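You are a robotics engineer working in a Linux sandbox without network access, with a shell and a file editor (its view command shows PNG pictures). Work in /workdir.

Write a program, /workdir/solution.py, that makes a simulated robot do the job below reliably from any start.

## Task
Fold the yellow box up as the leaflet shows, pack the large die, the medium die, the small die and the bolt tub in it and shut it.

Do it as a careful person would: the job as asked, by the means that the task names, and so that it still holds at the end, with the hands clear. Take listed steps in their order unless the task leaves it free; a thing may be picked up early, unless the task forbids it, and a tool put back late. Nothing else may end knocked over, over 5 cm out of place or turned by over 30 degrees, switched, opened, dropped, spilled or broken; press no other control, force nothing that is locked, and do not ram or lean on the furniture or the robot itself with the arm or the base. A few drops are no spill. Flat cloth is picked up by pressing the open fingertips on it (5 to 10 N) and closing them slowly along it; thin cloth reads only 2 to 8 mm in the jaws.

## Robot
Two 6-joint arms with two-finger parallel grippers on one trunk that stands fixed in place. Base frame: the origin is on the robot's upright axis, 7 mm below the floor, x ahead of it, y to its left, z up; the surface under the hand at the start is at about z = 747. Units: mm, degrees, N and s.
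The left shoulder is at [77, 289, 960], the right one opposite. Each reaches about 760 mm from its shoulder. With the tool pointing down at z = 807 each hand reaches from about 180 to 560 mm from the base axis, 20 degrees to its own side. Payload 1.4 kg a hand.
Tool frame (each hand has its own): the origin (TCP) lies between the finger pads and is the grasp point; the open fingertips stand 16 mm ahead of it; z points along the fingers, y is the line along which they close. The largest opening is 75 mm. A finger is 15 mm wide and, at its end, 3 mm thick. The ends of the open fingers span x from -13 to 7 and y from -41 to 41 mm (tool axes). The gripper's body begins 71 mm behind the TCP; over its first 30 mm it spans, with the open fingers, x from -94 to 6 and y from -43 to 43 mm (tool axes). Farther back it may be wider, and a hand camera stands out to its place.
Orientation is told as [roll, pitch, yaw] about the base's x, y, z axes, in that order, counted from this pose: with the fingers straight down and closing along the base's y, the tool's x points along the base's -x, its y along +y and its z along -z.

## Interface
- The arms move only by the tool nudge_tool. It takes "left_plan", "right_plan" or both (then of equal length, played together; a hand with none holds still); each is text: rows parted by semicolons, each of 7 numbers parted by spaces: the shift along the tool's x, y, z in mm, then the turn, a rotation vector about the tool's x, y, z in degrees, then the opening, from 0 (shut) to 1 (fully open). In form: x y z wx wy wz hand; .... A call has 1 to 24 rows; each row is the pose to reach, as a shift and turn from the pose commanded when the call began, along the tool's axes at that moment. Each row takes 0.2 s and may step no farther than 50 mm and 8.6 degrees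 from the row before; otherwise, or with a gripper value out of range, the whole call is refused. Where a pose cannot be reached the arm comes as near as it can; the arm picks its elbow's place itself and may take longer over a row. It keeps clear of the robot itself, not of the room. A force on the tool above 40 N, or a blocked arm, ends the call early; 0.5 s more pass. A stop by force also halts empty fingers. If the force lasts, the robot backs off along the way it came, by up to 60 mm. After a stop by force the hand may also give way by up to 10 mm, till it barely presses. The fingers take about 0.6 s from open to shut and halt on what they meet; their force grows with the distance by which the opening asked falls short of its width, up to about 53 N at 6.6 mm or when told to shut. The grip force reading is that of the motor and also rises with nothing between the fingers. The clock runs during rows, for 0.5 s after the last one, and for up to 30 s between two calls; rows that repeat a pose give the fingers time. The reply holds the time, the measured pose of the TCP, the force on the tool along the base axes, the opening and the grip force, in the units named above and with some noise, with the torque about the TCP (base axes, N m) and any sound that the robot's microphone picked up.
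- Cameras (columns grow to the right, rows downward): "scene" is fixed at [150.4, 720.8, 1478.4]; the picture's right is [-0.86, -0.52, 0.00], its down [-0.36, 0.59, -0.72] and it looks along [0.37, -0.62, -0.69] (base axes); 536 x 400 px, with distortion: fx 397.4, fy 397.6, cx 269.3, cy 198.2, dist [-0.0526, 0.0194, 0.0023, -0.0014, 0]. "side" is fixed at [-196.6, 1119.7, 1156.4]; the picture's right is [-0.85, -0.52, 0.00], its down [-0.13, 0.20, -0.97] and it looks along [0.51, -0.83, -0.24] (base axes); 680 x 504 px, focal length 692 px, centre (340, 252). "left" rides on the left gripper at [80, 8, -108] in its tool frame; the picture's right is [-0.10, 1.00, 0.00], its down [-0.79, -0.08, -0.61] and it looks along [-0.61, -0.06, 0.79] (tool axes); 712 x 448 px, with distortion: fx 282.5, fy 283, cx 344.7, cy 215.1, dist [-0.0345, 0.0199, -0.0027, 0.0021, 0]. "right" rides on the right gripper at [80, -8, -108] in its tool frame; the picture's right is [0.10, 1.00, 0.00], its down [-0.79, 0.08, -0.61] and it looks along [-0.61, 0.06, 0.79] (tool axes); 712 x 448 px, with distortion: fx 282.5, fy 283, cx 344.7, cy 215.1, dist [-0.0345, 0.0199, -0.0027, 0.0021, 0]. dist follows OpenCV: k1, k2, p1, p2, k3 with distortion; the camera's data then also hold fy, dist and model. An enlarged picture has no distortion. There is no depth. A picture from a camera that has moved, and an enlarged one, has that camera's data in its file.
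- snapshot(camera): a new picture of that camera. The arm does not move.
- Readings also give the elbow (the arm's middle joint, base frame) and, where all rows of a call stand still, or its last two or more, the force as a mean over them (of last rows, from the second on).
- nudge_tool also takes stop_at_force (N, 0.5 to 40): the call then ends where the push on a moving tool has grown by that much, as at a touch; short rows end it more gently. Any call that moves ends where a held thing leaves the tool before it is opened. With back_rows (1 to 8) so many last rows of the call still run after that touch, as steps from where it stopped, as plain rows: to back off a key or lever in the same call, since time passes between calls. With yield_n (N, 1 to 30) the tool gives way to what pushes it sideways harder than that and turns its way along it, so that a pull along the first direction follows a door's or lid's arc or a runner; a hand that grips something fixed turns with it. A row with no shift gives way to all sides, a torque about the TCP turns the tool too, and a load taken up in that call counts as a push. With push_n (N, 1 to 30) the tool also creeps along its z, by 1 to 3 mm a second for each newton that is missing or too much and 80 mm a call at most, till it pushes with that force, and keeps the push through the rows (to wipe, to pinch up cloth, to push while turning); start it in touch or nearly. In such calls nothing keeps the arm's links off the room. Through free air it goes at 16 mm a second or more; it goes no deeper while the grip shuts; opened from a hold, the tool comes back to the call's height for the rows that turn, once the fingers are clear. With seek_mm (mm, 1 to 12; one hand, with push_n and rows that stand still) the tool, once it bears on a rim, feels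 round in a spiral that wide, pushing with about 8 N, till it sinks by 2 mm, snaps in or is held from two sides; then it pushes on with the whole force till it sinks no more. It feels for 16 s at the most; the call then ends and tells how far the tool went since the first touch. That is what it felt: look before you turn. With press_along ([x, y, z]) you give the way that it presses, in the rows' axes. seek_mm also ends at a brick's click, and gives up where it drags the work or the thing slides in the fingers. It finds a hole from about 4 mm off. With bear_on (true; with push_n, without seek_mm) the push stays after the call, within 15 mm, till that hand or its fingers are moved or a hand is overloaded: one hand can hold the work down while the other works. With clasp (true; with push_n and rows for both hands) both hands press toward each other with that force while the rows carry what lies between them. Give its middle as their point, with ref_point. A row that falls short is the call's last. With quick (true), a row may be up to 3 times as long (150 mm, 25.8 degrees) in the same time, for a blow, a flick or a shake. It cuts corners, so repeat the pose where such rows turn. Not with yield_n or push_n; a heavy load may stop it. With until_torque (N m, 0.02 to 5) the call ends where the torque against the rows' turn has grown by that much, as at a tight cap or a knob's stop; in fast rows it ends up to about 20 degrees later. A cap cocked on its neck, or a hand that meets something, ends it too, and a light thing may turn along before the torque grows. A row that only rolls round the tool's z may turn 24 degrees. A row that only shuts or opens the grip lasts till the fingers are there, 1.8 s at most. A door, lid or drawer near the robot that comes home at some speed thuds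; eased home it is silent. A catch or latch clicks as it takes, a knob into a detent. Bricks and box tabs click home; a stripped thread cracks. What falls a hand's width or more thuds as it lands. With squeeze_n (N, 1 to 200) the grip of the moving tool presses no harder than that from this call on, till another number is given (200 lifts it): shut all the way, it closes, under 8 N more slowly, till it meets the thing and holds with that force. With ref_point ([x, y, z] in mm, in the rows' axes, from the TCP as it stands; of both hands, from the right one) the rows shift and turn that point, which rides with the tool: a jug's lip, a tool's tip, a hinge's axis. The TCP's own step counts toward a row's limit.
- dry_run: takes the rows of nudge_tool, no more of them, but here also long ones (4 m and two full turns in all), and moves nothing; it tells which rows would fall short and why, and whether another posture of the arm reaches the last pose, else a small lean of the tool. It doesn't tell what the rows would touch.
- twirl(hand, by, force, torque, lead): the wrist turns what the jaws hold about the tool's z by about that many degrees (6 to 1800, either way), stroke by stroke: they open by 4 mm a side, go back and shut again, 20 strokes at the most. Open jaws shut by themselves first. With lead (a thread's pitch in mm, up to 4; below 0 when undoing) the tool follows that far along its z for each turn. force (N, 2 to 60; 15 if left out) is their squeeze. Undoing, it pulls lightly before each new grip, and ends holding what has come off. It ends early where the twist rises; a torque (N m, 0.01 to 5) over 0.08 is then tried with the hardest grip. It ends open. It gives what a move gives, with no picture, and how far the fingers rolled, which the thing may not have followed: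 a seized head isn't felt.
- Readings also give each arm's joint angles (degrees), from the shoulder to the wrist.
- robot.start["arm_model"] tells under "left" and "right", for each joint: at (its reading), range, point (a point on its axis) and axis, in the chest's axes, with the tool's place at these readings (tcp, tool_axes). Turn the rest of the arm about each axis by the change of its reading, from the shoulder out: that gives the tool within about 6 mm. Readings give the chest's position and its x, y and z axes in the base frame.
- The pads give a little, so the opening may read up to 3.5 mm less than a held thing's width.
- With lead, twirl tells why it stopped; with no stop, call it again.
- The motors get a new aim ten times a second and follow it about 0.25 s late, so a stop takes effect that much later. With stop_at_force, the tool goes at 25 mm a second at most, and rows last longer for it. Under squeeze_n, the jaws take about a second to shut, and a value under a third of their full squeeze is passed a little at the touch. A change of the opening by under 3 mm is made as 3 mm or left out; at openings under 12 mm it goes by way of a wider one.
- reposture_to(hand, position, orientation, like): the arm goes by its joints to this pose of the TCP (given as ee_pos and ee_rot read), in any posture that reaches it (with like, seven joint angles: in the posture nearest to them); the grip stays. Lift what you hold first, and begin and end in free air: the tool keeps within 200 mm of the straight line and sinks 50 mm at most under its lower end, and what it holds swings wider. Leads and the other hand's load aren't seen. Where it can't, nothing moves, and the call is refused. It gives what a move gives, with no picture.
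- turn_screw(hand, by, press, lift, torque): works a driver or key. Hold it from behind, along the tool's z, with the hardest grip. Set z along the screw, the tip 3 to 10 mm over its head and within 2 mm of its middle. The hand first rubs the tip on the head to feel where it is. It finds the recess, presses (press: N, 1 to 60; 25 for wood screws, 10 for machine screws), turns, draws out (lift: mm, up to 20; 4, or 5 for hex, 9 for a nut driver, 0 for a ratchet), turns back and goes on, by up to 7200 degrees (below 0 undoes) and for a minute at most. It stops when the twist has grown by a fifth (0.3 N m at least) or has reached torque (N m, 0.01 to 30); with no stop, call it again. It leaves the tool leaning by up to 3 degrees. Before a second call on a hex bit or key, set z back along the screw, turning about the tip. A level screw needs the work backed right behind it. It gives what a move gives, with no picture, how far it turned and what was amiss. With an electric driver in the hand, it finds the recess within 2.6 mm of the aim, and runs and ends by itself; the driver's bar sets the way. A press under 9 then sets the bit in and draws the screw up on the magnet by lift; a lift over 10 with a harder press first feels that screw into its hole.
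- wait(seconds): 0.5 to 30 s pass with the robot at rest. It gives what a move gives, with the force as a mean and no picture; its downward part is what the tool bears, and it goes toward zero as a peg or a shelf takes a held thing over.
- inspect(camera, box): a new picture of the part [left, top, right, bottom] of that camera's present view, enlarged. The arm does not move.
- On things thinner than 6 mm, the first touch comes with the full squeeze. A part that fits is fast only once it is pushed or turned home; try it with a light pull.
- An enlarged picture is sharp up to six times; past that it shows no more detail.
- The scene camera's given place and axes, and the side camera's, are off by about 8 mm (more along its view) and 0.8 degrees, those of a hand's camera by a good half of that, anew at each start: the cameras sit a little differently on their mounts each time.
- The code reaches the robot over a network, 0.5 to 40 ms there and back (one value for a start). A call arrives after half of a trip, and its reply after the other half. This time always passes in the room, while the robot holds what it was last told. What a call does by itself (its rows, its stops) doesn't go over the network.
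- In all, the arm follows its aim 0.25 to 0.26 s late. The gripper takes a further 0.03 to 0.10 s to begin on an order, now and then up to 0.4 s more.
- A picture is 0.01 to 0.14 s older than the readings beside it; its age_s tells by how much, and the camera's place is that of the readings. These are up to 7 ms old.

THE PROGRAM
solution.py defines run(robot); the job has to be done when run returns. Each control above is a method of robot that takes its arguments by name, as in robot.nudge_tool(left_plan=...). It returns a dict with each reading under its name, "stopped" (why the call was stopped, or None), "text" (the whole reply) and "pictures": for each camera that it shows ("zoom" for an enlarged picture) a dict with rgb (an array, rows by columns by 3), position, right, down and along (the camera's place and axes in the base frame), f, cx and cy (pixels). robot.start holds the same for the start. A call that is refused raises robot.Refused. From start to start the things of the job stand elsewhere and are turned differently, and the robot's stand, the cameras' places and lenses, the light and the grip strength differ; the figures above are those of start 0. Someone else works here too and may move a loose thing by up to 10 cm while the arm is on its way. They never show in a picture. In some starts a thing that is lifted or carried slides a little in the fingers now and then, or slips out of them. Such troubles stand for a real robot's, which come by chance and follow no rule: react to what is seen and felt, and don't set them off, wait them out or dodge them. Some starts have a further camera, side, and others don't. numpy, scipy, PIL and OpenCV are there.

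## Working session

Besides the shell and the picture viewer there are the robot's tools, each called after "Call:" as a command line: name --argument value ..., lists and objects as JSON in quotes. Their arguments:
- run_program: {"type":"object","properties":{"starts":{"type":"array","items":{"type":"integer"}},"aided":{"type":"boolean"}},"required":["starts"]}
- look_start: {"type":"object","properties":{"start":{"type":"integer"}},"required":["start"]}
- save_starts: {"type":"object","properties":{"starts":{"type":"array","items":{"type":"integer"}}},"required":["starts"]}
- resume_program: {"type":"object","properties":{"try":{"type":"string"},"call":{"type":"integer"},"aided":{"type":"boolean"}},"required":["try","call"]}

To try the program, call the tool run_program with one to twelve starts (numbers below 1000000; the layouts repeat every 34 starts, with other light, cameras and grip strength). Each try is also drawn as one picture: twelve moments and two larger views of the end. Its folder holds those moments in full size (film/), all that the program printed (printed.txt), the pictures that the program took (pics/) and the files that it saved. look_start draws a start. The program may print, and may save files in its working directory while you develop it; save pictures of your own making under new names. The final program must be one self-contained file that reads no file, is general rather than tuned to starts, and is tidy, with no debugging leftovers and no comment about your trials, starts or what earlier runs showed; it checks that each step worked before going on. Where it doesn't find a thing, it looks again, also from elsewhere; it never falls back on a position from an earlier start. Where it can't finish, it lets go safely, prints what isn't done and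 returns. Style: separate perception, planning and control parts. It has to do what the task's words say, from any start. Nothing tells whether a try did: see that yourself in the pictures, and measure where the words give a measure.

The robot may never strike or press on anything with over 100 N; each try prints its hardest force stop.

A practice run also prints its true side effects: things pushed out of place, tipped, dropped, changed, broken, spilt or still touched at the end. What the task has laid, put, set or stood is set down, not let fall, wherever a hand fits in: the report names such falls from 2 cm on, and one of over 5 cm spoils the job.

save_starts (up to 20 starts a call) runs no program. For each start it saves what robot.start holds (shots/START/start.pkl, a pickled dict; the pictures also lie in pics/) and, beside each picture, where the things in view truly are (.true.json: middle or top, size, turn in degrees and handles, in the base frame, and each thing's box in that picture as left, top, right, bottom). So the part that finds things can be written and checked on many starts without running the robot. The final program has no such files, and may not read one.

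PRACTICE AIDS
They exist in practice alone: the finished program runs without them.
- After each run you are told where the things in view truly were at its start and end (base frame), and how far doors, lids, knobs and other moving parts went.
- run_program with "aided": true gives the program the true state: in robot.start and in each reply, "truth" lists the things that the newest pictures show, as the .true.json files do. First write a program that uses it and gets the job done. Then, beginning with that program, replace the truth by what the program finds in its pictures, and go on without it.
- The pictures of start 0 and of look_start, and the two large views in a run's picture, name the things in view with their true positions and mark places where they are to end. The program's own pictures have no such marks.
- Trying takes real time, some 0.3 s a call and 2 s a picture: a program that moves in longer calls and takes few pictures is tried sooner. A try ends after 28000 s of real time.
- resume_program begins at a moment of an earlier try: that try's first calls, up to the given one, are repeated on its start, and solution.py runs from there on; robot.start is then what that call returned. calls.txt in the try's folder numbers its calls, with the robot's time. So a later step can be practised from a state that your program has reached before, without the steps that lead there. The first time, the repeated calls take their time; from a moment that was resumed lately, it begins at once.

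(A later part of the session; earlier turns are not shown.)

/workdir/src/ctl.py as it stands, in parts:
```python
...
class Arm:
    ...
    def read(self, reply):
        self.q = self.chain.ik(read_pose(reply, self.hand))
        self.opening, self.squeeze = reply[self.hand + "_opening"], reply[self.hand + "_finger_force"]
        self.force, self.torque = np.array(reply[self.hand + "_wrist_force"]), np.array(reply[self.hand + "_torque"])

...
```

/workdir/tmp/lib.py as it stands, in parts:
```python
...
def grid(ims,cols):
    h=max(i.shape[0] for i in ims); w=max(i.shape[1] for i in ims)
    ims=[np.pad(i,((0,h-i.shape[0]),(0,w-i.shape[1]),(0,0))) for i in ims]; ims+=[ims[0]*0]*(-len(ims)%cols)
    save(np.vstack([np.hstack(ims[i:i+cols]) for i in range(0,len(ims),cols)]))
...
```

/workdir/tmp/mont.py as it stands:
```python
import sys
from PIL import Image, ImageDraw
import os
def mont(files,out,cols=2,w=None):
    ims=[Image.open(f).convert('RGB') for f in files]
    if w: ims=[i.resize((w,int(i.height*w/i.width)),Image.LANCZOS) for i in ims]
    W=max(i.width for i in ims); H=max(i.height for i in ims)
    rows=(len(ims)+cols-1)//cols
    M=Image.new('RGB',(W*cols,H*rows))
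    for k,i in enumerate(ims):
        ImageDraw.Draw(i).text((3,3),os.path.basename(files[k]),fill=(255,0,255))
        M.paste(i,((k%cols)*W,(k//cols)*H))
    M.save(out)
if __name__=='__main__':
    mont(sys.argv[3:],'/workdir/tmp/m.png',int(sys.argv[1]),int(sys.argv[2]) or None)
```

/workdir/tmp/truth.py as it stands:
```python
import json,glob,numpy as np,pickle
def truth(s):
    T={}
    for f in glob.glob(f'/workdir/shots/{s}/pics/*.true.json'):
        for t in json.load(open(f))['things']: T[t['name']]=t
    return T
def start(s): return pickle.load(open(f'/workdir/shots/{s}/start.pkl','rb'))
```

```bash
cd /workdir && cat src/bench.py src/calib.py
```

```text
SEARCH_RADIUS = 830.0


class Eyes:
    """Takes pictures, with each camera where the calibration puts it and the arms masked."""

    def __init__(self, rig):
        self.rig = rig
        self.fixed = {name: picture for name, picture in rig.robot.start["pictures"].items() if name in ("scene", "side")}
        self.corrections = dict.fromkeys(sorted(self.fixed), np.eye(4))

    def masked(self, view):
        for arm in self.rig.arms:
            centres, radii = arm_balls(arm, arm.q, arm.opening)
            view.hide(centres, radii + 8)
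        return view

    def from_hand(self, arm):
        view = View(self.rig.robot.snapshot(camera=arm.hand)["pictures"][arm.hand])
        arm.q = arm.chain.ik(view.pose @ inv(arm.stated_mount))
        view.pose, view.spread = arm.pose @ arm.mount, np.repeat([0.4, 1.5], 3)
        return self.masked(view)

    def from_room(self, camera, points=None):
        """A fixed camera's view, enlarged round the points if some are given."""
        if points is None:
            view = View(self.rig.robot.snapshot(camera=camera)["pictures"][camera])
        else:
            whole = View(self.fixed[camera])
            whole.pose = self.corrections[camera] @ whole.pose
            pixels, size = whole.project(points), np.array([whole.width, whole.height])
            corners = np.r_[np.clip(pixels.min(0) - 14, 0, size - 60), np.clip(pixels.max(0) + 14, 60, size)]
            view = View(self.rig.robot.inspect(camera=camera, box=[int(v) for v in corners])["pictures"]["zoom"])
        view.pose = self.corrections[camera] @ view.pose
        return self.masked(view)

    def from_around(self, points):
        return [self.from_room(camera, points) for camera in self.corrections]


class Bench:
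    """The robot with what it knows of the room and the box: it looks, and takes the hands about without collisions."""

    def __init__(self, robot):
        self.rig = Rig(robot)
        self.eyes = Eyes(self.rig)
        self.room = self.box = None
        self.rests, self.pinning = {}, None

    def other(self, arm):
        return self.rig.right if arm is self.rig.left else self.rig.left

    def travel(self, arm, goal, width=None, weight=0.0):
        """Takes a hand, and what it holds if that has a weight (N), through free air to a pose."""
        grip = arm.grip if width is None else width / JAWS
        if arm.solve(goal)[1] > 6:
            raise Hindered(f"the {arm.hand} hand does not reach its place")
        rows, lack = route(self.room, self.box, arm, self.other(arm), goal, max(arm.opening, grip * JAWS), 15 * (weight > 0))
        if lack > 14:
            raise Hindered(f"the {arm.hand} hand has no free way")
        grips = np.linspace(arm.grip, grip, len(rows) + 1)[1:]
        self.rig.play({arm: [(q, g, np.eye(6)[2] * weight) for q, g in zip(rows, grips)]}, **({} if weight else {"squeeze_n": 200}))
        if not arm.anchored and not weight:
            self.rig.anchor(arm, rows[-1])

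    def park(self, arm):
        if arm.hand in self.rests and gap(arm.aim, self.rests[arm.hand])[0] > 30:
            self.travel(arm, self.rests[arm.hand], JAWS)

    def make_way(self, arm, poses):
        """Parks the other arm if it is in the way of these poses."""
        other, poses = self.other(arm), np.concatenate([poses, above(poses, 70)])
        if arm_clearance(other, other.q_aim, other.opening, arm, arm.angles(poses), JAWS) < 110:
            self.park(other)

    def pin(self, way):
        """Presses the box to the table with shut fingers."""
        arm, T = way.arm, self.box.pose @ way.keys[0]
        self.make_way(arm, T[None])
        self.travel(arm, T @ pose(p=(0, 0, -60)), 0)
        self.rig.go({arm: T @ pose(p=(0, 0, -12))}, 120)
        self.rig.settle(arm, tolerance=3)
        self.pinning = arm
        self.rig.go({arm: [T, Step(T, force=(0, 0, -PIN_FORCE))]}, 25)
        arm.gauge()

    def unpin(self):
        if self.pinning:
            arm, self.pinning = self.pinning, None
            self.rig.go({arm: [arm.aim, above(arm.aim, 8), above(arm.aim, 8) @ pose(p=(0, 0, -60))]}, 120)

    def let_go(self):
        """Opens the jaws a little and lifts both hands clear of whatever they touch."""
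        for arm in sorted(self.rig.arms, key=lambda arm: arm is self.pinning):
            grip = min(arm.opening + 16, JAWS) / JAWS
            with suppress(Hindered):
                self.rig.play({arm: [(arm.q, grip, np.zeros(6))] * 3}, squeeze_n=200)
            for away in (0, 30, 60):
                with suppress(Hindered):
                    start = pose(p=(away, arm.side * away, 25 + away)) @ arm.pose
                    rows = np.linspace(arm.q, raised(arm, start, self.room.level + 125), 3 if away else 8)[1:]
                    self.rig.play({arm: [(q, grip, np.zeros(6)) for q in rows]})
                    break
        self.pinning = None

    def glance(self, arms=(), loose=None):
        """Finds the box's place and folds anew with the fixed cameras and those of these hands. Gives the views."""
        views = [self.eyes.from_hand(arm) for arm in arms] + self.eyes.from_around(self.box.points())
        if is_seen(found := track_box(self.box, views, loose or {}), views):
            self.box = found
        return views

    def observe(self, arms, loose):
        """Finds what a move has made of the loose creases; if a glance shows too little, looks from elsewhere."""
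        expected, views = self.box, self.glance(arms, loose)
        if not is_seen(self.box, views) or any(is_missing(self.box, views, name) for name in list(loose)[-1:]):
            self.box = expected.moved(self.box.pose)
            self.examine(loose, views)

    def examine(self, loose=None, views=()):
        """Looks the box over with each hand's camera in turn, and again from other places till they show it."""
        self.unpin()
        views = list(views)
        for rank in (0, 9, 33):
            for arm in self.rig.arms:
                self.park(self.other(arm))
                views.append(self.look_at(arm, self.box.points()[::23], rank))
            views += self.eyes.from_around(self.box.points())
            found = review_folds(track_box(self.box, views, loose or {}), views, LOCKED if self.rig.clicked else [])
            if is_seen(found, views):
                self.box = found
                return
            self.park(self.rig.right)
            self.box, views = search_place(self.box, views + [self.eyes.from_room(camera) for camera in self.eyes.corrections]), []
        raise GiveUp("the box is not to be seen on the table")

    def look_at(self, arm, points, rank=0):
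        """A view of some points from a good place for the hand's camera; a higher rank gives a less good one."""
        postures = lookouts(self.room, self.box, arm, self.other(arm), points)
        for q in np.roll(postures, -rank, 0)[:80:20]:
            with suppress(Hindered):
                self.travel(arm, arm.pose_at(q), JAWS)
                return self.eyes.from_hand(arm)
        raise Hindered(f"the {arm.hand} hand has no place to look from")

    def find(self):
        """Finds the items anew: the right hand looks where they seem to be, where they were, and then at the rest of the table."""
        arm, items, places = self.rig.right, self.room.items, self.room.places(-60)
        places = places[np.linalg.norm(places - arm.chain.points[0], axis=1) < SEARCH_RADIUS]
        places[:, 2] += CARD * (panel_at(apply(inv(self.box.pose), places)[:, :2]) == 0)
        unseen, close = places[self.room.support(places) > 0][::23], []
        former = {item: item.place for item in items if item.place is not None}
        for each in self.rig.arms:
            self.park(each)
        far = self.eyes.from_around(unseen)
        for look in range(14):
            found = find_items(items, places, far + close, self.box)
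            missing = [item for item in items
                       if item not in found or item_scores(item, found[item][None], close, self.box, 3)[0] < ITEM_SEEN]
            for item in items:
                item.place = found.get(item, former.get(item))
            if not missing:
                return
            likely = [item.place for item in missing if item in found or item in former and look < 4]
            focus = likely[look % len(likely)] if likely and look % 3 < 2 else unseen[unseen[:, 1].argmin()] + [0, 80, 0]
            distances = np.linalg.norm(unseen - focus, axis=1)
            close.append(self.look_at(arm, focus + square(40, 40), 6 * look))
            left = (distances > 90) & ~(close[-1].sees(unseen) & (distances < 250))
            unseen = unseen[left] if left.any() else unseen
        raise GiveUp("the " + " and the ".join(item.name for item in missing) + " cannot be found")

    def look_round(self, arm, sightings):
        """Calibrates an arm and its camera by looking at the flat blank from many sides; gives the views."""
        self.park(self.other(arm))
        postures = lookouts(self.room, self.box, arm, self.other(arm), self.box.points()[::23])
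        views, close_ups = [], []
        for choice in (postures, postures[1::3], postures[2::3]):
            for q in spread_out(choice, 7, arm.q):
                with suppress(Hindered):
                    self.travel(arm, arm.chain.fk(q), JAWS)
                close_ups.append(View(self.rig.robot.inspect(camera=arm.hand, box=FINGERTIP_WINDOW)["pictures"]["zoom"]))
                view = self.eyes.from_hand(arm)
                if locate_camera(view, self.box, [4.0, 25.0]):
                    views.append(view)
                    sightings.append((arm, arm.q, inv(self.box.pose) @ view.pose))
                    self.box = Box(calibrate_arms(sightings, self.box.pose)[0])
            if len(views) >= 5 and calibrate_mount(arm, close_ups):
                self.box = Box(calibrate_arms(sightings, self.box.pose)[0])
                return views
        raise GiveUp(f"the {arm.hand} hand's camera does not find the flat box")

    def chart(self, views):
        """Maps the table from these views, and picks the places where the arms rest."""
        self.room = map_room(views, self.box)
        places = [np.array(self.eyes.fixed[camera]["position"]) for camera in self.eyes.corrections]
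        self.rests = {arm.hand: resting_pose(self.room, self.box, arm, places) for arm in self.rig.arms}

    def survey(self):
        """Finds the flat blank, calibrates the arms and the cameras on it, and maps the table."""
        rig, eyes = self.rig, self.eyes
        scene = eyes.masked(View(eyes.fixed["scene"]))
        self.box = fit_box(Box(search_blank(scene, ROUGH_LEVEL)[0]), [scene], (12, 8, 5, 4), 20, {})[0]
        self.chart([scene])
        for arm in rig.arms:
            rig.anchor(arm)
        sightings, views = [], []
        for arm in rig.arms:
            views += self.look_round(arm, sightings)
        self.park(rig.right)
        for view, sighting in zip(views, sightings):
            view.pose = self.box.pose @ sighting[2]
        for camera in list(eyes.corrections):
            view = eyes.from_room(camera, self.box.points())
            stated = view.pose
            if locate_camera(view, self.box, [1.0, 8.0]):
                eyes.corrections[camera] = view.pose @ inv(stated)
                views.append(eyes.from_room(camera))
            else:
                del eyes.corrections[camera]
        self.chart(views)
        self.room.items = [Item(name) for name in ITEM_PROFILES]
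        self.find()
ROUGH_LEVEL = 742.0
FINGERTIP_WINDOW = [230, 140, 460, 285]
FINGERTIP_MARKS = np.array([[5.3, -38.7, 15.5], [5.3, 38.7, 15.5]])


def calibrate_mount(arm, views):
    """Finds where the hand camera sits, from where its enlarged views show the open fingertips; tells whether that worked."""
    marks, view = FINGERTIP_MARKS + np.outer([-1, 1], [0, (arm.opening - JAWS) / 2, 0]), views[-1]
    view.pose = arm.mount
    found = [[tip for each in views if (tip := find_fingertip(each, pixel)) is not None] for pixel in view.project(marks)]
    if not all(found):
        return False
    tips = [np.median(pixels, 0) for pixels in found]

    def residual(x):
        view.pose = pose(p=x) @ arm.mount
        return (view.project(marks) - tips).ravel()
    shift, _ = solve_robust(residual, np.zeros(3), 50.0, np.full(3, 0.1))
    if np.abs(residual(shift)).max() > 9 or np.linalg.norm(shift) > 30:
        return False
    arm.mount = pose(p=shift) @ arm.mount
    return True


def locate_camera(view, box, spread):
    """Corrects a view's pose so that it shows the flat blank where the box is taken to be; tells whether that worked."""
    eye, seen_at = view.pose[:3, 3], search_place(box, [view], 65, 13).pose[:3, 3]
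    view.pose = pose(from_rotvec(np.cross(unit(seen_at - eye), unit(box.pose[:3, 3] - eye))) @ view.pose[:3, :3], eye)
    view.spread = np.repeat(spread, 3)
    fit_box(box, [view], (25, 18, 12, 8, 5, 3, 2, 2), 0.01, {})
    share, count = agreement(box, [view])
    return share > 0.75 and count > 130


def calibrate_arms(sightings, box):
    """Fits the arms' joint offsets and the box's pose to sightings (arm, motor angles, camera in the box frame)."""
    arms = list(dict.fromkeys(s[0] for s in sightings))
    spread = np.r_[[50, 50, 50, 10], np.tile([0.8, 1, 1, 2.5, 2.5, 2.5, 3, 3, 3, 0.4, 0.4, 0.4, 1.5, 1.5, 1.5], len(arms))]

    def unpack(x):
        B = level_pose(*(box[:3, 3] + x[:3]), yaw_of(box) + x[3])
        return B, {arm: (v[:6], pose(p=v[6:9]), nudged(v[9:])) for arm, v in zip(arms, x[4:].reshape(len(arms), -1))}

    def residual(x):
        B, models = unpack(x)
        out = []
        for arm, q, camera in sightings:
            offset, base, flange = models[arm]
            D = inv(B @ camera @ inv(arm.mount)) @ base @ arm.chain.fk(q + offset) @ flange
            out.append(np.r_[D[:3, 3] / 1.5, np.degrees(rotvec(D[:3, :3])) / 0.35])
        return np.concatenate(out)
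    x, _ = solve_robust(residual, np.zeros(len(spread)), 100.0, 1 / spread, 2)
    x, _ = solve_robust(residual, x, 2.0, 1 / spread, 3)
    B, models = unpack(x)
    for arm in arms:
        arm.offset, arm.base, arm.flange = models[arm]
    return B, residual(x).reshape(-1, 6)
```

```bash
cd /workdir && cat src/percept.py src/cam.py tmp/lib.py tmp/nv.py; ls runs/148_start102/pics | head -60; cat tmp/mk.py
```

```text
def yellowness(rgb):
    a = rgb.astype(np.float32)
    return np.maximum(np.minimum(a[..., 0], 1.25 * a[..., 1]) - 1.35 * a[..., 2], -15)


def search_blank(view, z, yaws=np.arange(-180, 180, 4.0), cell=4.0):
    """Coarse pose of the flat blank on the level z, and the share of it that shows yellow."""
    xs, ys = np.arange(-100, 1100, cell), np.arange(-550, 850, cell)
    grid = np.stack([*np.meshgrid(xs, ys), np.full((len(ys), len(xs)), z)], -1)
    pixels = view.project(grid)
    seen = sample((yellowness(view.smooth) > 45).astype(np.float32), pixels)
    seen = np.where(view.sees(grid), seen, 0.5 * view.inside(pixels)).astype(np.float32)
    radius = int(330 / cell)
    best = (-1e9, None)
    for yaw in yaws:
        shape = np.zeros((2 * radius + 1,) * 2, np.uint8)
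        for panel in PANELS.values():
            corners = np.array(panel[3]) @ rot("z", yaw)[:2, :2].T / cell + radius
            cv2.fillPoly(shape, [np.round(corners * 16).astype(np.int32)], 1, shift=4)
        halo = cv2.dilate(shape, np.ones((9, 9), np.uint8))
        kernel = (2.0 * shape - halo).astype(np.float32) / shape.sum()
        score = cv2.filter2D(seen, -1, kernel, borderType=cv2.BORDER_CONSTANT)
        row, col = np.unravel_index(score.argmax(), score.shape)
        if score[row, col] > best[0]:
            best = (score[row, col], level_pose(xs[col], ys[row], z, yaw))
    return best[1], best[0]


def solve_robust(residual, x, scale, prior, rounds=4):
    """Gauss-Newton with Cauchy weights; prior is the weight that draws each unknown to zero."""
    x = np.array(x, float)
    for _ in range(rounds):
        r = residual(x)
        J = np.array([(residual(x + 0.02 * e) - r) / 0.02 for e in np.eye(len(x))]).T
        w = 1 / (1 + (r / scale) ** 2)
        H = (J.T * w) @ J + np.diag(prior ** 2)
        x -= np.linalg.solve(H, (J.T * w) @ r + prior ** 2 * x)
    return x, H


def find_fingertip(view, near):
    """The pixel of a dark fingertip that points up in an enlarged picture; None unless it stands before a bright ground."""
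    left, top = np.maximum(np.rint(near).astype(int) - [80, 55], 0)
    value = view.smooth[top:top + 130, left:left + 160].max(2)
    low, high = np.percentile(value, [2, 70])
    dark = cv2.morphologyEx((value < 0.55 * low + 0.45 * high).astype(np.uint8), cv2.MORPH_OPEN, np.ones((5, 5), np.uint8))
    labels = cv2.connectedComponents(dark)[1]
    if high < 1.6 * low + 15 or not labels[-1].any():
        return None
    rows, cols = np.nonzero(labels == np.bincount(labels[-1])[1:].argmax() + 1)
    if rows.min() < 3 or not 20 < (rows == rows.min() + 25).sum() < 50:
        return None
    return np.array([left + cols[rows <= rows.min() + 3].mean(), top + rows.min() - 0.5])
class View:
    """One picture with its lens and the camera's pose (x right, y down, z along)."""

    def __init__(self, picture):
        self.rgb = np.ascontiguousarray(picture["rgb"])
        self.smooth = cv2.GaussianBlur(self.rgb.astype(np.float32), (0, 0), 0.7)
        self.height, self.width = self.rgb.shape[:2]
        self.f = np.array([picture["f"], picture.get("fy", picture["f"])], float)
        self.centre = np.array([picture["cx"], picture["cy"]], float) - 0.5
        self.dist = np.array(picture.get("dist", np.zeros(5)), float)
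        axes = np.array([picture["right"], picture["down"], picture["along"]], float).T
        self.pose = pose(Rotation.from_matrix(axes).as_matrix(), picture["position"])
        self.hidden = np.zeros((self.height, self.width), np.uint8)
        self.spread = np.repeat([0.03, 0.3], 3)

    def hide(self, centres, radii):
        """Marks the pixels that these balls cover."""
        depths = apply(inv(self.pose), centres)[:, 2]
        for pixel, radius, depth in zip(self.project(centres), radii, depths):
            if depth > radius + 25:
                cv2.circle(self.hidden, tuple(np.rint(pixel).astype(int).tolist()), int(radius / depth * self.f[0]), 1, -1)

    def sees(self, points, margin=3):
        """Whether points lie in the picture, with neither an arm nor the trunk before them."""
        pixels, eye = self.project(points), self.pose[:3, 3]
        share = (points[..., 0] - TRUNK_FRONT) / np.maximum(points[..., 0] - eye[0], 1e-3)
        over_trunk = (eye[0] > TRUNK_FRONT) | (points[..., 2] + share * (eye[2] - points[..., 2]) > TRUNK_TOP)
        return self.inside(pixels, margin) & (sample(self.hidden, pixels) == 0) & over_trunk

    def distort(self, xy):
        k1, k2, p1, p2, k3 = self.dist
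        x, y = xy[..., 0], xy[..., 1]
        r2 = np.minimum(x * x + y * y, 4.0)
        k = 1 + r2 * (k1 + r2 * (k2 + r2 * k3))
        return np.stack([x * k + 2 * p1 * x * y + p2 * (r2 + 2 * x * x),
                         y * k + p1 * (r2 + 2 * y * y) + 2 * p2 * x * y], -1)

    def project(self, points):
        """Pixels of base-frame points; far outside the picture for those behind the camera."""
        p = apply(inv(self.pose), points)
        z = p[..., 2:]
        return np.where(z > 5, self.distort(p[..., :2] / np.maximum(z, 5)) * self.f + self.centre, -1e4)

    def rays(self, pixels):
        seen = (np.asarray(pixels, float) - self.centre) / self.f
        xy = seen.copy()
        for _ in range(12):
            xy += seen - self.distort(xy)
        return unit(np.concatenate([xy, np.ones_like(xy[..., :1])], -1) @ self.pose[:3, :3].T)

    def on_level(self, pixels, z):
        d = self.rays(pixels)
        return self.pose[:3, 3] + d * ((z - self.pose[2, 3]) / np.minimum(d[..., 2:], -1e-3))

    def inside(self, pixels, margin=0):
        return ((pixels >= margin) & (pixels <= np.array([self.width, self.height]) - 1 - margin)).all(-1)


def sample(image, pixels):
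    """Bilinear values of an image at an array of pixels."""
    p = np.asarray(pixels, np.float32).reshape(-1, 2)
    pad = 1000 - len(p) % 1000
    p = np.concatenate([p, np.zeros((pad, 2), np.float32)]).reshape(-1, 1000, 2)
    out = cv2.remap(image, p, None, cv2.INTER_LINEAR, borderMode=cv2.BORDER_REPLICATE)
    out = out.reshape((-1,) + image.shape[2:])
    return out[:len(out) - pad].reshape(np.shape(pixels)[:-1] + image.shape[2:])
import json,pickle,glob,os,sys,time
from PIL import Image
for _f in open('/workdir/src/ORDER').read().split():
    exec(compile(open(f'/workdir/src/{_f}.py').read(),f'/workdir/src/{_f}.py','exec'))
sys.path.insert(0,'/workdir/tmp')
from truth import truth,start
from mont import mont
np.set_printoptions(precision=1,suppress=True,linewidth=200)
def loadpic(f):
    d=json.load(open(f[:-4]+'.json')); d['rgb']=np.array(Image.open(f).convert('RGB')); return d
def loadview(f): return View(loadpic(f))
def save(a,f='/workdir/tmp/m.png'): Image.fromarray(a).save(f)
def grid(ims,cols):
    h=max(i.shape[0] for i in ims); w=max(i.shape[1] for i in ims)
    ims=[np.pad(i,((0,h-i.shape[0]),(0,w-i.shape[1]),(0,0))) for i in ims]; ims+=[ims[0]*0]*(-len(ims)%cols)
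    save(np.vstack([np.hstack(ims[i:i+cols]) for i in range(0,len(ims),cols)]))
class Fake:
    def __init__(s,st): s.start=st
def draw_room(room,v,tag='',boxes=()):
    g=np.dstack([Room.CELLS,np.full(Room.CELLS.shape[:2],room.level)]); p=v.project(g)
    o=(sample(v.rgb,p)*v.inside(p)[...,None]).astype(np.uint8)
    o[room.heights>0]=o[room.heights>0]//2+np.uint8([120,0,0])
    o[(room.inset>0)&(room.inset<7)]=(0,255,255)
    for b in boxes:
        c=room.cells_of(apply(b.pose,RIM_POINT[RIM_BEYOND<0])[:,:2]); o[c]=(0,255,0)
    o=np.ascontiguousarray(o[::-1,::-1][10:,10:-30]); cv2.putText(o,str(tag),(3,18),0,.6,(255,255,0),2); return o
def draw_fit(v,box,w=None):
    o=v.rgb.copy(); o[v.hidden>0]=o[v.hidden>0]//2+np.uint8([0,0,50]); e=Edges(v,box,NAMES,3.)
    for p,f,off,b in zip(v.project(e.points),e.found,e.offset,e.backed): cv2.circle(o,tuple(np.rint(p).astype(int).tolist()),1,(0,255,0) if f and abs(off)<1.2 else (0,0,255) if b else (255,0,0),-1)
    return o if w is None else cv2.resize(o,(w,w*o.shape[0]//o.shape[1]),interpolation=cv2.INTER_AREA)
"""nv.py width RUN:call...: pictures taken at given calls"""
exec(open('/workdir/tmp/lib.py').read()); ims=[]; W=int(sys.argv[1])
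for x in sys.argv[2:]:
    run,*ns=x.split(':'); run='/workdir/runs/'+run; C=pickle.load(open(run+'/dev.pkl','rb'))['calls']; K=[c[0] for c in C if c[1] in('snapshot','inspect')]
    P=sorted(glob.glob(run+'/pics/*.png'),key=lambda f:int(os.path.basename(f).split('_')[0]))[-len(K):]
    for n in map(int,ns):
        i=np.searchsorted(K,n); im=np.array(Image.open(P[i]).convert('RGB')); s=min(W/im.shape[1],W*.8/im.shape[0]); im=cv2.resize(np.clip(im*(110/im.mean()),0,255).astype(np.uint8),None,fx=s,fy=s,interpolation=cv2.INTER_AREA); cv2.putText(im,str(K[i]),(3,16),0,.5,(255,0,0),2); ims.append(im)
        T={t['name']:t for t in [c for c in C if c[0]==K[i]][0][2].get('truth',[])}; t=T.get('yellow box',{}); print(K[i],t.get('centre'),t.get('yaw'),t.get('tilt'),end='; ')
grid(ims,min(len(ims),1300//W))
000_left.json
000_left.png
000_right.json
000_right.png
000_scene.json
000_scene.png
000_side.json
000_side.png
006_zoom.json
006_zoom.png
007_left.json
007_left.png
009_zoom.json
009_zoom.png
010_left.json
010_left.png
013_zoom.json
013_zoom.png
014_left.json
014_left.png
016_zoom.json
016_zoom.png
017_left.json
017_left.png
020_zoom.json
020_zoom.png
021_left.json
021_left.png
023_zoom.json
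023_zoom.png
024_left.json
024_left.png
027_zoom.json
027_zoom.png
028_left.json
028_left.png
030_zoom.json
030_zoom.png
031_left.json
031_left.png
033_zoom.json
033_zoom.png
035_left.json
035_left.png
037_zoom.json
037_zoom.png
038_left.json
038_left.png
041_zoom.json
041_zoom.png
042_left.json
042_left.png
044_zoom.json
044_zoom.png
045_left.json
045_left.png
048_zoom.json
048_zoom.png
049_left.json
049_left.png
"""mk.py [final] [run=NNN call=N] [STOP=label CHEAT=0 NOTES=0] [extra=file]: builds solution.py from src (+ dev hooks)."""
import sys,pickle,base64,glob,os
os.chdir('/workdir'); o=dict(a.split('=') for a in sys.argv[1:] if '=' in a)
s='\n\n'.join(open(f'src/{p}.py').read() for p in open('src/ORDER').read().split())
if 'final' in sys.argv: s=''.join(l for l in s.splitlines(True) if 'bench.note(' not in l)
else:
    blob=None
    if 'at' in o:
        blob={}
        for x in o['at'].split(','):
            r,n=x.split(':'); d=pickle.load(open(f'runs/{r}/dev.pkl','rb'))
            import zlib; P=pickle.loads(zlib.decompress(d['states'][int(n)]))['start']['pictures']
            blob[([c[2]['t'] for c in d['calls'] if c[0]<=int(n) and 't' in c[2]]+[0])[-1 if int(n)<d['calls'][0][0] else -2],tuple(float(sum(p['position'])) for p in P.values())]=base64.b64encode(d['states'][int(n)])
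    s+='\n\nBLOB=%r\nSTOP=%r\nCHEAT=%s\nNOTES=%s\nBUMP=%s\n'%(blob,o.get('STOP'),o.get('CHEAT',0),o.get('NOTES',1),o.get('BUMP',0))+open('tmp/hooks.py').read()
    if 'extra' in o: s+=open('tmp/'+o['extra']).read()
compile(s,'s','exec'); open('solution.py','w').write(s); print(len(s.splitlines()),'lines')
```

```bash
cd /workdir && cat src/track.py; cat tmp/hooks.py; cat runs/148_start102/calls.txt | cut -c1-150 | head -20
```

```text
CARRIES = np.array([[crease in lineage(name) for crease in NAMES] for name in NAMES])
EDGE_CONTRAST, SURPRISE, BOX_SEEN = 20.0, 10.0, 0.25
FOLD_RANGES = ([{name: (-3, 112)} for name in ("near_side", "far_side")] + [{"front": (-3, 93), "top": (-5, 185)}]
               + [{name: (-30, 118)} for name in NAMES if name.endswith("ear")] + [{"back": (-3, 93), "lid": (-15, 100)}]
               + [{name: (-3, 112)} for name in ("near_wing", "far_wing", "flap")])
LOCKED = ["front", "top", "inner", "near_side", "far_side", "near_front_ear", "far_front_ear"]
SPRUNG_SHAPES = ({"front": 50, "top": 40, "inner": 60}, {"front": 48, "top": 35, "inner": 25},
                 {"back": 58, "lid": 50, "flap": 58}, {"back": 58, "lid": 50, "flap": 0}, {"back": 22, "lid": 55}, {"back": 38, "lid": 85})


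def card_met(frames, eye, targets):
    """For rays from the eye through targets, how far (mm) past the target each panel is met; infinite where it isn't."""
    R, p = frames[:, :3, :3], frames[:, None, :3, 3]
    start, way = (eye - p) @ R, (targets - eye) @ R
    share = (CARD / 2 - start[..., 2]) / np.where(np.abs(way[..., 2]) < 1e-6, 1e-6, way[..., 2])
    met = panel_at(start[..., :2] + share[..., None] * way[..., :2]) == np.arange(len(frames))[:, None]
    return np.where(met & (share > 0), (share - 1) * np.linalg.norm(targets - eye, axis=1), np.inf).T


class Edges:
    """The rims of the named panels that a view ought to show, and how far off (mm) it shows an edge for each."""

    def __init__(self, view, box, names, reach):
        frames, eye = np.array(list(box.panels.values())), view.pose[:3, 3]
        folds = np.abs([box.folds[name] for name in NAMES])
        chosen = np.isin(RIM_PANEL, [NAMES.index(name) for name in names])
        chosen &= (RIM_BEYOND < 0) | (folds[np.maximum(RIM_PANEL, RIM_BEYOND)] > 25)
        panel, cut = RIM_PANEL[chosen], RIM_BEYOND[chosen] < 0
        R = frames[panel, :3, :3]
        points, outward, face = turned(R, RIM_POINT[chosen]) + frames[panel, :3, 3], turned(R, RIM_NORMAL[chosen]), R[..., 2]
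        sight = unit(eye - points)
        facing = (sight * face).sum(1)
        points = points + face * np.sign(facing)[:, None] * CARD / 2
        across = unit(np.cross(sight, np.cross(outward, face))) * np.sign(facing)[:, None]
        own = np.eye(len(NAMES), dtype=bool)[panel]
        covered = ((card_met(frames, eye, points) < 0) & ~own).any(1)
        backed = (np.isfinite(card_met(frames, eye, points + 2.5 * across)) & ~own).any(1)
        shown = view.sees(points) & view.sees(points + 3 * across) & ~covered & (np.abs(facing) > 0.08) & (cut | ~backed)
        self.panel, self.points, self.across, self.backed = panel[shown], points[shown], across[shown], backed[shown]
        self.measure(view, reach)

    def measure(self, view, reach):
        pixels = view.project(self.points)
        per_mm = view.project(self.points + self.across) - pixels
        self.grain = np.maximum(1 / (np.linalg.norm(per_mm, axis=1) + 1e-6), 0.6)
        steps = np.linspace(-reach, reach, 2 * int(np.clip(2.5 * reach, 4, 30)) + 1)
        inner, outer = (sample(view.smooth, pixels[:, None] + per_mm[:, None] * (steps + s * self.grain[:, None])[..., None])
                        for s in (-1.3, 1.3))
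        drop = yellowness(inner) - yellowness(outer)
        shading = 0.8 * np.abs(inner[..., 1] - outer[..., 1]) * (np.minimum(yellowness(inner), yellowness(outer)) > 35)
        contrast = np.where(self.backed[:, None], np.maximum(drop, shading), drop)
        k, rows = (contrast * (1 - 0.3 * (steps / reach) ** 2))[:, 1:-1].argmax(1) + 1, np.arange(len(pixels))
        a, b, c = (contrast[rows, k + i] for i in (-1, 0, 1))
        self.offset = steps[k] + (steps[1] - steps[0]) * np.clip(0.5 * (a - c) / np.minimum(a - 2 * b + c, -1e-6), -1, 1)
        self.found = b > EDGE_CONTRAST
        self.strength = np.clip(b / EDGE_CONTRAST - 0.5, 0, 1)

    def score(self):
        """Rims that are shown count for this shape of the box, missing ones against it."""
        return (self.strength - np.where(self.backed, 0.3, 0.5)).sum()


def edge_rows(edges, box, view):
    """How the edges move with the box's shift and turn and its folds, and with the camera's turn and shift."""
    frames = box.panels
    axes = np.array([frames[name][:3, :3] @ [*PANELS[name][2], 0] for name in NAMES])
    pivots = np.array([apply(frames[name], [*PANELS[name][1], CARD / 2]) for name in NAMES])
    axes[0] = [0, 0, 1]
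    turns = (np.cross(axes, edges.points[:, None] - pivots) * edges.across[:, None]).sum(-1) * CARRIES[edges.panel]
    camera = np.c_[np.radians(np.cross(edges.points - view.pose[:3, 3], edges.across)), edges.across]
    return np.c_[edges.across[:, :2], np.radians(turns)], -camera


def fit_box(box, views, reaches, place_spread, fold_spread, names=NAMES):
    """Fits the box, and the views' poses within their spread, to the edges. Gives it and the doubt about each fold."""
    spread = np.concatenate([np.array([1, 1, 0.3]) * place_spread, [fold_spread.get(name, 0.01) for name in NAMES[1:]]]
                            + [view.spread for view in views])
    total, count = np.zeros(len(spread)), len(NAMES) + 2
    for reach in reaches:
        rows, offsets, grains = [], [], []
        for k, view in enumerate(views):
            edges = Edges(view, box, names, reach)
            row = np.zeros((len(edges.points), len(spread)))
            row[:, :count], row[:, count + 6 * k:count + 6 * k + 6] = edge_rows(edges, box, view)
            used = edges.found & ((reach < 5) | ~edges.backed)
            rows.append(row[used]), offsets.append(edges.offset[used]), grains.append(edges.grain[used])
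        J, offset, grain = np.vstack(rows), np.concatenate(offsets), np.concatenate(grains)
        step = np.zeros(len(spread))
        for scale in (0.6, 0.3, 0.2, 0.2):
            weight = 1 / (1 + ((offset - J @ step) / (scale * reach + 0.2 * grain)) ** 2) / (2.5 * grain + 0.2 * reach) ** 2
            H = (J.T * weight) @ J + np.diag(spread ** -2.0)
            step = np.linalg.solve(H, (J.T * weight) @ offset - total / spread ** 2)
        total += step
        box = Box(level_pose(*(box.pose[:3, 3] + [*step[:2], 0]), yaw_of(box.pose) + step[2]),
                  {name: box.folds[name] + change for name, change in zip(NAMES[1:], step[3:])})
        for view, change in zip(views, step[count:].reshape(-1, 6)):
            view.pose = pose(nudged(change)[:3, :3] @ view.pose[:3, :3], view.pose[:3, 3] + change[3:])
    return box, dict(zip(NAMES, np.sqrt(np.diag(np.linalg.inv(H)))[2:]))


def agreement(box, views, names=NAMES):
    """The share of the box's outline that the views show where it ought to be, and the number of such points."""
    edges = [Edges(view, box, names, 3.0) for view in views]
    good = np.concatenate([(e.found & (np.abs(e.offset) < 0.7 + 0.6 * e.grain))[~e.backed] for e in edges])
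    return good.sum() / max(len(good), 1), good.sum()


def is_seen(box, views):
    return agreement(box, views)[0] > BOX_SEEN


def search_place(box, views, span=130.0, turn=45.0):
    """The place near its last one at which most of the box falls on yellow."""
    body = apply(inv(box.pose), box.points())[::17]
    shifts = np.array(list(product(np.linspace(-span, span, 27), np.linspace(-span, span, 27), [0]))) + box.pose[:3, 3]
    masks = [cv2.GaussianBlur((yellowness(view.smooth) > 45).astype(np.float32), (0, 0), 2) for view in views]
    best = (-np.inf, box)
    for yaw in yaw_of(box.pose) + np.linspace(-turn, turn, 19):
        points = body @ rot("z", yaw).T + shifts[:, None]
        score = sum(np.where(view.sees(points), sample(mask, view.project(points)), 0.75).sum(1) for view, mask in zip(views, masks))
        if score.max() > best[0]:
            best = (score.max(), box.moved(level_pose(*shifts[score.argmax()], yaw)))
    return best[1]


def likeness(box, views, names):
    return sum(Edges(view, box, names, 1.6).score() for view in views)


def search_fold(box, views, name, low, high, apart=()):
    """The box with one crease at the angle that the views bear out best. The front wall's top counts as one with the next."""
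    names = NAMES if name == "lid" else [panel for panel in carried_by(name) if panel not in apart]
    angles = np.arange(low, high + 1, 2.5)
    if name == "top":
        name, tops = "roll", np.clip(np.outer((0.1, 0.5, 0.75, 0.97), angles), angles - 125, 95)
        shapes = [{"top": top, "inner": angle - top} for row in tops for top, angle in zip(row, angles)]
    else:
        shapes = [{name: angle} for angle in angles]
    return max(map(box.folded, shapes), key=lambda b: likeness(b, views, names) - 0.05 * abs(b.folds[name] - box.folds[name]))


def search_folds(box, views, loose):
    """The box fitted to the views after a search through the range of each loose crease."""
    for name, (low, high) in loose.items():
        later = [crease for crease in loose if name in lineage(crease)[1:]]
        box = search_fold(box, views, name, low, high, carried_by(*later))
    locked = LOCKED if box.folds["roll"] > 165 else []
    return fit_box(box, views, (4.5, 3, 2, 1.5), 3, {name: 15 if name in loose else 0.1 if name in locked else 4 for name in NAMES})[0]


def is_missing(box, views, name):
    """Whether the views lack much of the rim that they ought to show of a panel."""
    shown = np.concatenate([Edges(view, box, ["inner" if name == "top" else name], 1.6).strength for view in views])
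    return shown.sum() < max(0.6 * len(shown), 10)


def track_box(box, views, loose):
    """Follows the box from its expected state; loose gives the range of each crease that may be far from that.

    Where that fits badly, it is also tried sprung open and at other places."""
    steady = [name for name in NAMES if name not in carried_by(*loose)]
    shapes = [box] + [box.folded(shape) for shape in SPRUNG_SHAPES if set(list(shape)[:2]) <= set(loose)]
    fits = []
    for strayed, shape in [(0, box), *product((1, 2), shapes)]:
        tried = [copy(view) for view in views]
        fit = search_place(shape, views) if strayed > 1 else shape
        fit = fit_box(fit, tried, *(((14, 9, 6, 4, 2.5), 15) if strayed else ((4, 2.5), 3)), {}, steady)[0]
        if shape is not box:
            fit = fit_box(fit, tried, (14, 9, 6), 3, dict.fromkeys(carried_by(*loose), 8))[0]
        fit = search_folds(fit, tried, loose if shape is box else {})
        fits.append((likeness(fit, tried, NAMES) - SURPRISE * strayed / 2, fit, tried))
        if max(agreement(*fit[1:])[0] for fit in fits) > (0.92 if not strayed else 0.55 if shape is shapes[-1] else 0.8):
            break
    _, fit, tried = max(fits, key=lambda fit: fit[0])
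    views[:] = tried
    return fit


def review_folds(box, views, settled):
    """The box with any crease, but for the settled ones, put right that the views clearly show at quite another angle."""
    for ranges in (ranges for ranges in FOLD_RANGES if not ranges.keys() & settled):
        other = search_folds(box, [copy(view) for view in views], ranges)
        change = max(abs(other.folds[name] - box.folds[name]) for name in (name.replace("top", "roll") for name in ranges))
        if (change > (25 if "top" in ranges and box.folds["roll"] > 160 else 3) and not is_missing(other, views, list(ranges)[-1])
                and likeness(other, views, NAMES) > likeness(box, views, NAMES) + SURPRISE):
            box = other
    return box
# ---------------- dev hooks
from copy import deepcopy
import pickle,time,base64,zlib,traceback
np.set_printoptions(precision=1,suppress=True,linewidth=200)
TN={'left side':'near_side','right side':'far_side','left front ear':'near_front_ear','left back ear':'near_back_ear','right front ear':'far_front_ear','right back ear':'far_back_ear','front wall':'front','wall top':'top','inner wall':'inner','back wall':'back','lid':'lid','left lid wing':'near_wing','right lid wing':'far_wing','lid flap':'flap'}
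SHORT={'near_side':'ns','far_side':'fs','near_front_ear':'nfe','near_back_ear':'nbe','far_front_ear':'ffe','far_back_ear':'fbe','near_wing':'nw','far_wing':'fw'}
class D: n=0; t=0; truth={}; fresh=set(); M=np.eye(4); out=[]; obs=[]; states={}; calls=[]; t0=time.time(); pics=0
def log(*a): D.out.append(' '.join(str(x) for x in a)); open('dev.txt','w').write('\n'.join(D.out)+'\n')
_print=print
def print(*a): log('PRINT #%d'%D.n,*a); _print(*[str(x)[:110] for x in a])
class Rec:
    def __init__(s,robot): s.r=robot; s.start=robot.start; s.Refused=robot.Refused; s.take(robot.start)
    def take(s,r):
        for t in r.get('truth',[]): n=t['name'].replace('yellow box ',''); n=TN.get(n,n); D.truth[n]=t; D.fresh.add(n)
        D.t=r.get('t',D.t)
    def __getattr__(s,n):
        f=getattr(s.r,n)
        def g(**k):
            D.n+=1; r=f(**k)
            if r.get('pictures'):
                s.take(r)
                for p in r['pictures'].values(): p['number']=D.pics; D.pics+=1
            D.t=r.get('t',D.t); D.calls.append((D.n,n,{k:v for k,v in r.items() if k not in('pictures','text')}))
            if r.get('heard') or r.get('stopped'): log('   [%d]'%D.n,r.get('heard') or '',(r.get('stopped') or '')[:70])
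            return r
        return g
_vi=View.__init__
def _vinit(s,p): _vi(s,p); s.number=p.get('number')
View.__init__=_vinit
def vdata(v): return dict(number=v.number,pose=v.pose.copy(),spread=v.spread,hidden=zlib.compress(v.hidden.tobytes()))
def true_box():
    b=D.truth['yellow box']; c=b['centre']
    B=D.M@level_pose(c[0],c[1],0,b['yaw']); B[2,3]=D.level
    return Box(B,{n:t['now'] for n,t in D.truth.items() if 'now' in t and n in PANELS})
def wrap(owner,name):
    def deco(f):
        old=getattr(owner,name) if owner else globals()[name]
        new=lambda *a,**k:f(old,*a,**k)
        setattr(owner,name,new) if owner else globals().__setitem__(name,new)
    return deco
def fs(F,names): return ' '.join('%s=%.0f'%(SHORT.get(n,n),F[n]) for n in names)
@wrap(None,'track_box')
def _(old,box,views,loose):
    rec=dict(n=D.n,pose=box.pose,folds=box.folds,loose=loose,views=[vdata(v) for v in views]); D.obs.append(rec)
    b=old(box,views,loose); s='  see#%d (%.0f,%.0f,%.0f) %s agree %.2f/%d'%(D.n,*b.pose[:2,3],yaw_of(b.pose),fs(b.folds,['roll' if n=='top' else n for n in loose]),*agreement(b,views))
    if gap(b.pose,box.pose)[0]>4 or gap(b.pose,box.pose)[1]>2: s+=' moved %.0f/%.0f'%gap(b.pose,box.pose)
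    if D.truth:
        t=true_box(); rec.update(true_pose=t.pose,true_folds=t.folds,fresh=set(D.fresh))
        bad=[n for n in NAMES[1:] if n in D.fresh and abs(t.folds[m:='roll' if n in('top','inner') else n]-b.folds[m])>4]
        if bad: s+=' TRUE '+fs(t.folds,bad)+' SEEN '+fs(b.folds,bad)
        if CHEAT: b=b.folded({n:t.folds[n] for n in bad})
        if 'yellow box' in D.fresh and (gap(t.pose,b.pose)[0]>3.5 or gap(t.pose,b.pose)[1]>1.5):
            s+=' POSE OFF %.1f/%.1f'%gap(t.pose,b.pose)
            if CHEAT: b=b.moved(t.pose)
        if D.truth['yellow box'].get('tilt'): s+=' tilt %s'%D.truth['yellow box']['tilt']
    log(s); return b
@wrap(None,'review_folds')
def _(old,box,views,settled):
    D.obs[-1]['review']=True; b=old(box,views,settled); c=[n for n in NAMES if abs(b.folds[n]-box.folds[n])>4]
    log('  examined#%d'%D.n,fs(b.folds,[n for n in NAMES if abs(b.folds[n])>3]),*(['WAS',fs(box.folds,c)] if c else [])); return box if CHEAT else b
@wrap(Bench,'examine')
def _(old,self,*a,**k): D.fresh.clear(); return old(self,*a,**k)
@wrap(Rig,'settle')
def _(old,self,*arms,**k):
    a=arms[0]; E=[]; dist=lambda:E.append(round(float(gap(a.pose@pose(p=TIP),a.aim@pose(p=TIP))[0]),1)); dist(); send=self.send
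    self.send=lambda *x,**y:(send(*x,**y),dist())
    try: old(self,*arms,**k)
    finally:
        del self.send
        if max(E[1:]+[0])>5.5: log('   settle#%d'%D.n,a.hand[0],E)
@wrap(Bench,'glance')
def _(old,self,*a,**k): D.fresh.clear(); return old(self,*a,**k)
def _note(self,tag,arm):
    s='   %s#%d tip %s dev %s op %.1f'%(tag,D.n,tip_of(inv(self.box.pose)@arm.pose),tip_of(inv(self.box.pose)@arm.pose)-tip_of(inv(self.box.pose)@arm.aim),arm.opening)
    if D.truth and NOTES:
        D.fresh.clear(); self.eyes.from_room(list(self.eyes.corrections)[-1],self.box.points()); F=true_box().folds
        s+=' '+fs(F,[n for n in NAMES if n in D.fresh and abs(F[n]-self.box.folds[n])>2 and not('ear' in n and abs(F[n]-90)<2)])
    log(s)
Bench.note=_note
@wrap(None,'calibrate_arms')
def _(old,*a): r=old(*a); D.res=r[1]; return r
@wrap(None,'calibrate_mount')
def _(old,arm,v): r=old(arm,v); log('mount',arm.hand,r,arm.mount[:3,3]-arm.stated_mount[:3,3]); return r
def checkpoint(b):
    room=(D.room,[dict(place=i.place) for i in b.room.items])
    D.states[D.n]=zlib.compress(pickle.dumps(dict(arms=[dict(a.__dict__,chain=None) for a in b.rig.arms],room=room,box=(b.box.pose,b.box.folds),rests=b.rests,corr=b.eyes.corrections,M=D.M,truth=D.truth,start=D.start,n=D.n,left=D.left)))
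@wrap(Room,'__init__')
def _(old,r,*a): D.room=a; old(r,*a)
@wrap(None,'map_room')
def _(old,views,box):
    D.obs.append(dict(survey=[vdata(v) for v in views],pose=box.pose,truth=deepcopy(D.truth))); D.level=box.pose[2,3]
    if D.truth: D.M=np.eye(4); D.M=box.pose@inv(true_box().pose)
    return old(views,box)
def ierr(i,p): return '%.0f'%np.linalg.norm(apply(D.M,D.truth[i.name]['centre'])[:2]-p[:2])+('T%s'%D.truth[i.name]['tilt'] if D.truth[i.name].get('tilt',0)>5 else '') if i.name in D.truth else '(%.0f,%.0f)'%tuple(p[:2])
@wrap(None,'find_items')
def _(old,items,places,views,box):
    D.finding=True; r=old(items,places,views,box); D.finding=False
    D.obs.append(dict(n=D.n,items=[i.name for i in items],views=[vdata(v) for v in views],pose=box.pose,folds=box.folds,truth=deepcopy(D.truth)))
    log('   find#%d'%D.n,len(views),[i.name[0]+ierr(i,p) for i,p in r.items()]); return r
@wrap(None,'pinpoint')
def _(old,i,near,views,box):
    r=old(i,near,views,box)
    if not getattr(D,'finding',0):
        D.obs.append(dict(n=D.n,items=[i.name],near=near,views=[vdata(v) for v in views],pose=box.pose,folds=box.folds,truth=deepcopy(D.truth)))
        log('   spot#%d %s shift %s like %.2f err'%(D.n,i.name,(r[0]-near)[:2],r[1]),ierr(i,r[0]))
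    return r
@wrap(None,'sight')
def _(old,i,view,box):
    D.finding=True; r=old(i,view,box); D.finding=False
    D.obs.append(dict(n=D.n,items=[i.name],near=i.place,views=[vdata(view)],pose=box.pose,folds=box.folds,truth=deepcopy(D.truth)))
    log('   spot#%d %s shift %s like %.2f err'%(D.n,i.name,r[0]-i.place,r[1]),ierr(i,r[0])); return r
@wrap(None,'transfer')
def _(old,b,i,w): log('   move#%d %s %s (%.0f,%.0f)>(%.0f,%.0f) tilt %d cost %.0f'%(D.n,i.name[0],w.arm.hand[0].upper(),*i.place[:2],*w.place[:2],np.degrees(np.arccos(min(1,-w.keys[0][2,2])))+.5,w.cost)); return old(b,i,w)
@wrap(Bench,'survey')
def _(old,b):
    if STATE:
        for a,d in zip(b.rig.arms,STATE['arms']): d.pop('chain'); a.__dict__.update(d)
        r=STATE['room']
        if isinstance(r,dict): r=((r['level'],r['inset']>0,r['fixtures']),[dict(place=np.r_[d['place'],r['level']]) for d in r['items']])
        b.room=Room(*r[0]); b.room.items=[Item(n) for n in ITEM_PROFILES]
        for i,d in zip(b.room.items,r[1]): i.place=d['place']
        b.box=Box(*STATE['box']); b.rests=STATE['rests']; b.eyes.corrections=STATE['corr']; D.M=STATE['M']; D.level=b.room.level
        b.glance(); return
    old(b)
    log('survey #%d t=%.0f wall %.0f'%(D.n,D.t,time.time()-D.t0),len(D.res),'rms',np.sqrt(((D.res*[1.5,1.5,1.5,.35,.35,.35])**2).mean(0)),list(b.eyes.corrections),b.box.pose[:3,3],'%.0f'%yaw_of(b.box.pose))
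@wrap(None,'fold_next')
def _(old,b,stage,later):
    if STATE and STATE.get('left',99)<len(later): return True
    D.left=len(later); checkpoint(b)
    if any(t.label==STOP for t in stage): raise SystemError('dev stop')
    return old(b,stage,later)
for _n in('pack_next','shut_next'):
    @wrap(None,_n)
    def _(old,b,_n=_n):
        if STATE and STATE.get('left',99)==-2 and _n[0]=='p': return True
        D.left=-1-(_n[0]=='s'); checkpoint(b); log('#%d t=%.0f %s -'%(D.n,D.t,_n[:4]))
        if STOP==_n[:4]: raise SystemError('dev stop')
        return old(b)
@wrap(None,'perform')
def _(old,b,task,way,pin):
    h=getattr(way,'hinge',None)
    log('#%d t=%.0f/%.0f %s %s'%(D.n,D.t,time.time()-D.t0,task.label,way.arm.hand[0]),(h.along,h.flip,h.slant) if h else (way.flip,way.lead,way.goal),'' if pin is None else 'pin %s tilt %.0f'%(tip_of(pin.keys[0])[:2],np.degrees(np.arccos(min(1,-pin.keys[0][2,2])))))
    return old(b,task,way,pin)
@wrap(None,'relocate')
def _(old,b,way,T): log('#%d t=%.0f %s %s to (%.0f,%.0f,%.0f)'%(D.n,D.t,'carry',way.arm.hand[0],*T[:2,3],yaw_of(T))); return old(b,way,T)
@wrap(None,'run')
def _(old,robot):
    global STATE
    R=Rec(robot); STATE=BLOB and pickle.loads(zlib.decompress(base64.b64decode(BLOB[min(BLOB,key=lambda k:abs(k[0]-robot.start['t']) if 't' in robot.start else min(abs(x-sum(p['position'])) for x in k[1] for p in robot.start['pictures'].values()))] if len(BLOB)>1 else [*BLOB.values()][0])))
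    if STATE:
        if BUMP and STATE['left']>=5: STATE['left']+=BUMP
        R.start=deepcopy(STATE['start']); D.n=STATE['n']; D.truth=STATE['truth'] if CHEAT else {}
        for p in R.start['pictures'].values(): p['rgb']=np.zeros(p['rgb'],np.uint8)
    if not STATE and int(abs(sum(R.start['pictures']['scene']['position']))*10)%2: R.start=dict(R.start,pictures={c:p for c,p in R.start['pictures'].items() if c!='side'})
    D.start=dict(R.start,pictures={c:dict(p,rgb=p['rgb'].shape) for c,p in R.start['pictures'].items()})
    try: old(R)
    except SystemError: pass
    except Exception: log(traceback.format_exc()[-900:]); _print('CRASH',traceback.format_exc()[-300:])
    finally:
        log('END #%d t=%.0f wall %.0f'%(D.n,D.t,time.time()-D.t0)); pickle.dump(dict(obs=D.obs,states=D.states,calls=D.calls,M=D.M),open('dev.pkl','wb'))
1 1.7 s reposture_to
2 2.5 s reposture_to
3 4.8 s nudge_tool
4 7.5 s nudge_tool
5 7.5 s inspect
6 7.5 s snapshot
7 10.7 s nudge_tool
8 10.8 s inspect
9 10.8 s snapshot
10 15.3 s nudge_tool
11 15.3 s inspect
12 15.4 s snapshot
13 18.5 s nudge_tool
14 18.5 s inspect
15 18.5 s snapshot
16 21.1 s nudge_tool
17 21.1 s inspect
18 21.1 s snapshot
19 24.3 s nudge_tool
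20 24.4 s inspect
```

```bash
cd /workdir && cat > tmp/t.py <<'E'
exec(open('/workdir/tmp/lib.py').read())
ims=[]
for r,pat,n in (('148_start102','000_scene',1),('148_start102','0[0-3]?_left',7),('148_start112','0[3-9]?_zoom',8)):
    for f in sorted(glob.glob(f'runs/{r}/pics/{pat}.png'))[-n:]:
        im=np.array(Image.open(f).convert('RGB')); im=cv2.resize(im,(320,200),interpolation=cv2.INTER_AREA); cv2.putText(im,os.path.basename(f)[:3],(3,16),0,.5,(255,0,0),2); ims.append(im)
grid(ims,4)
E
python tmp/t.py
```

```text
(no output)
```

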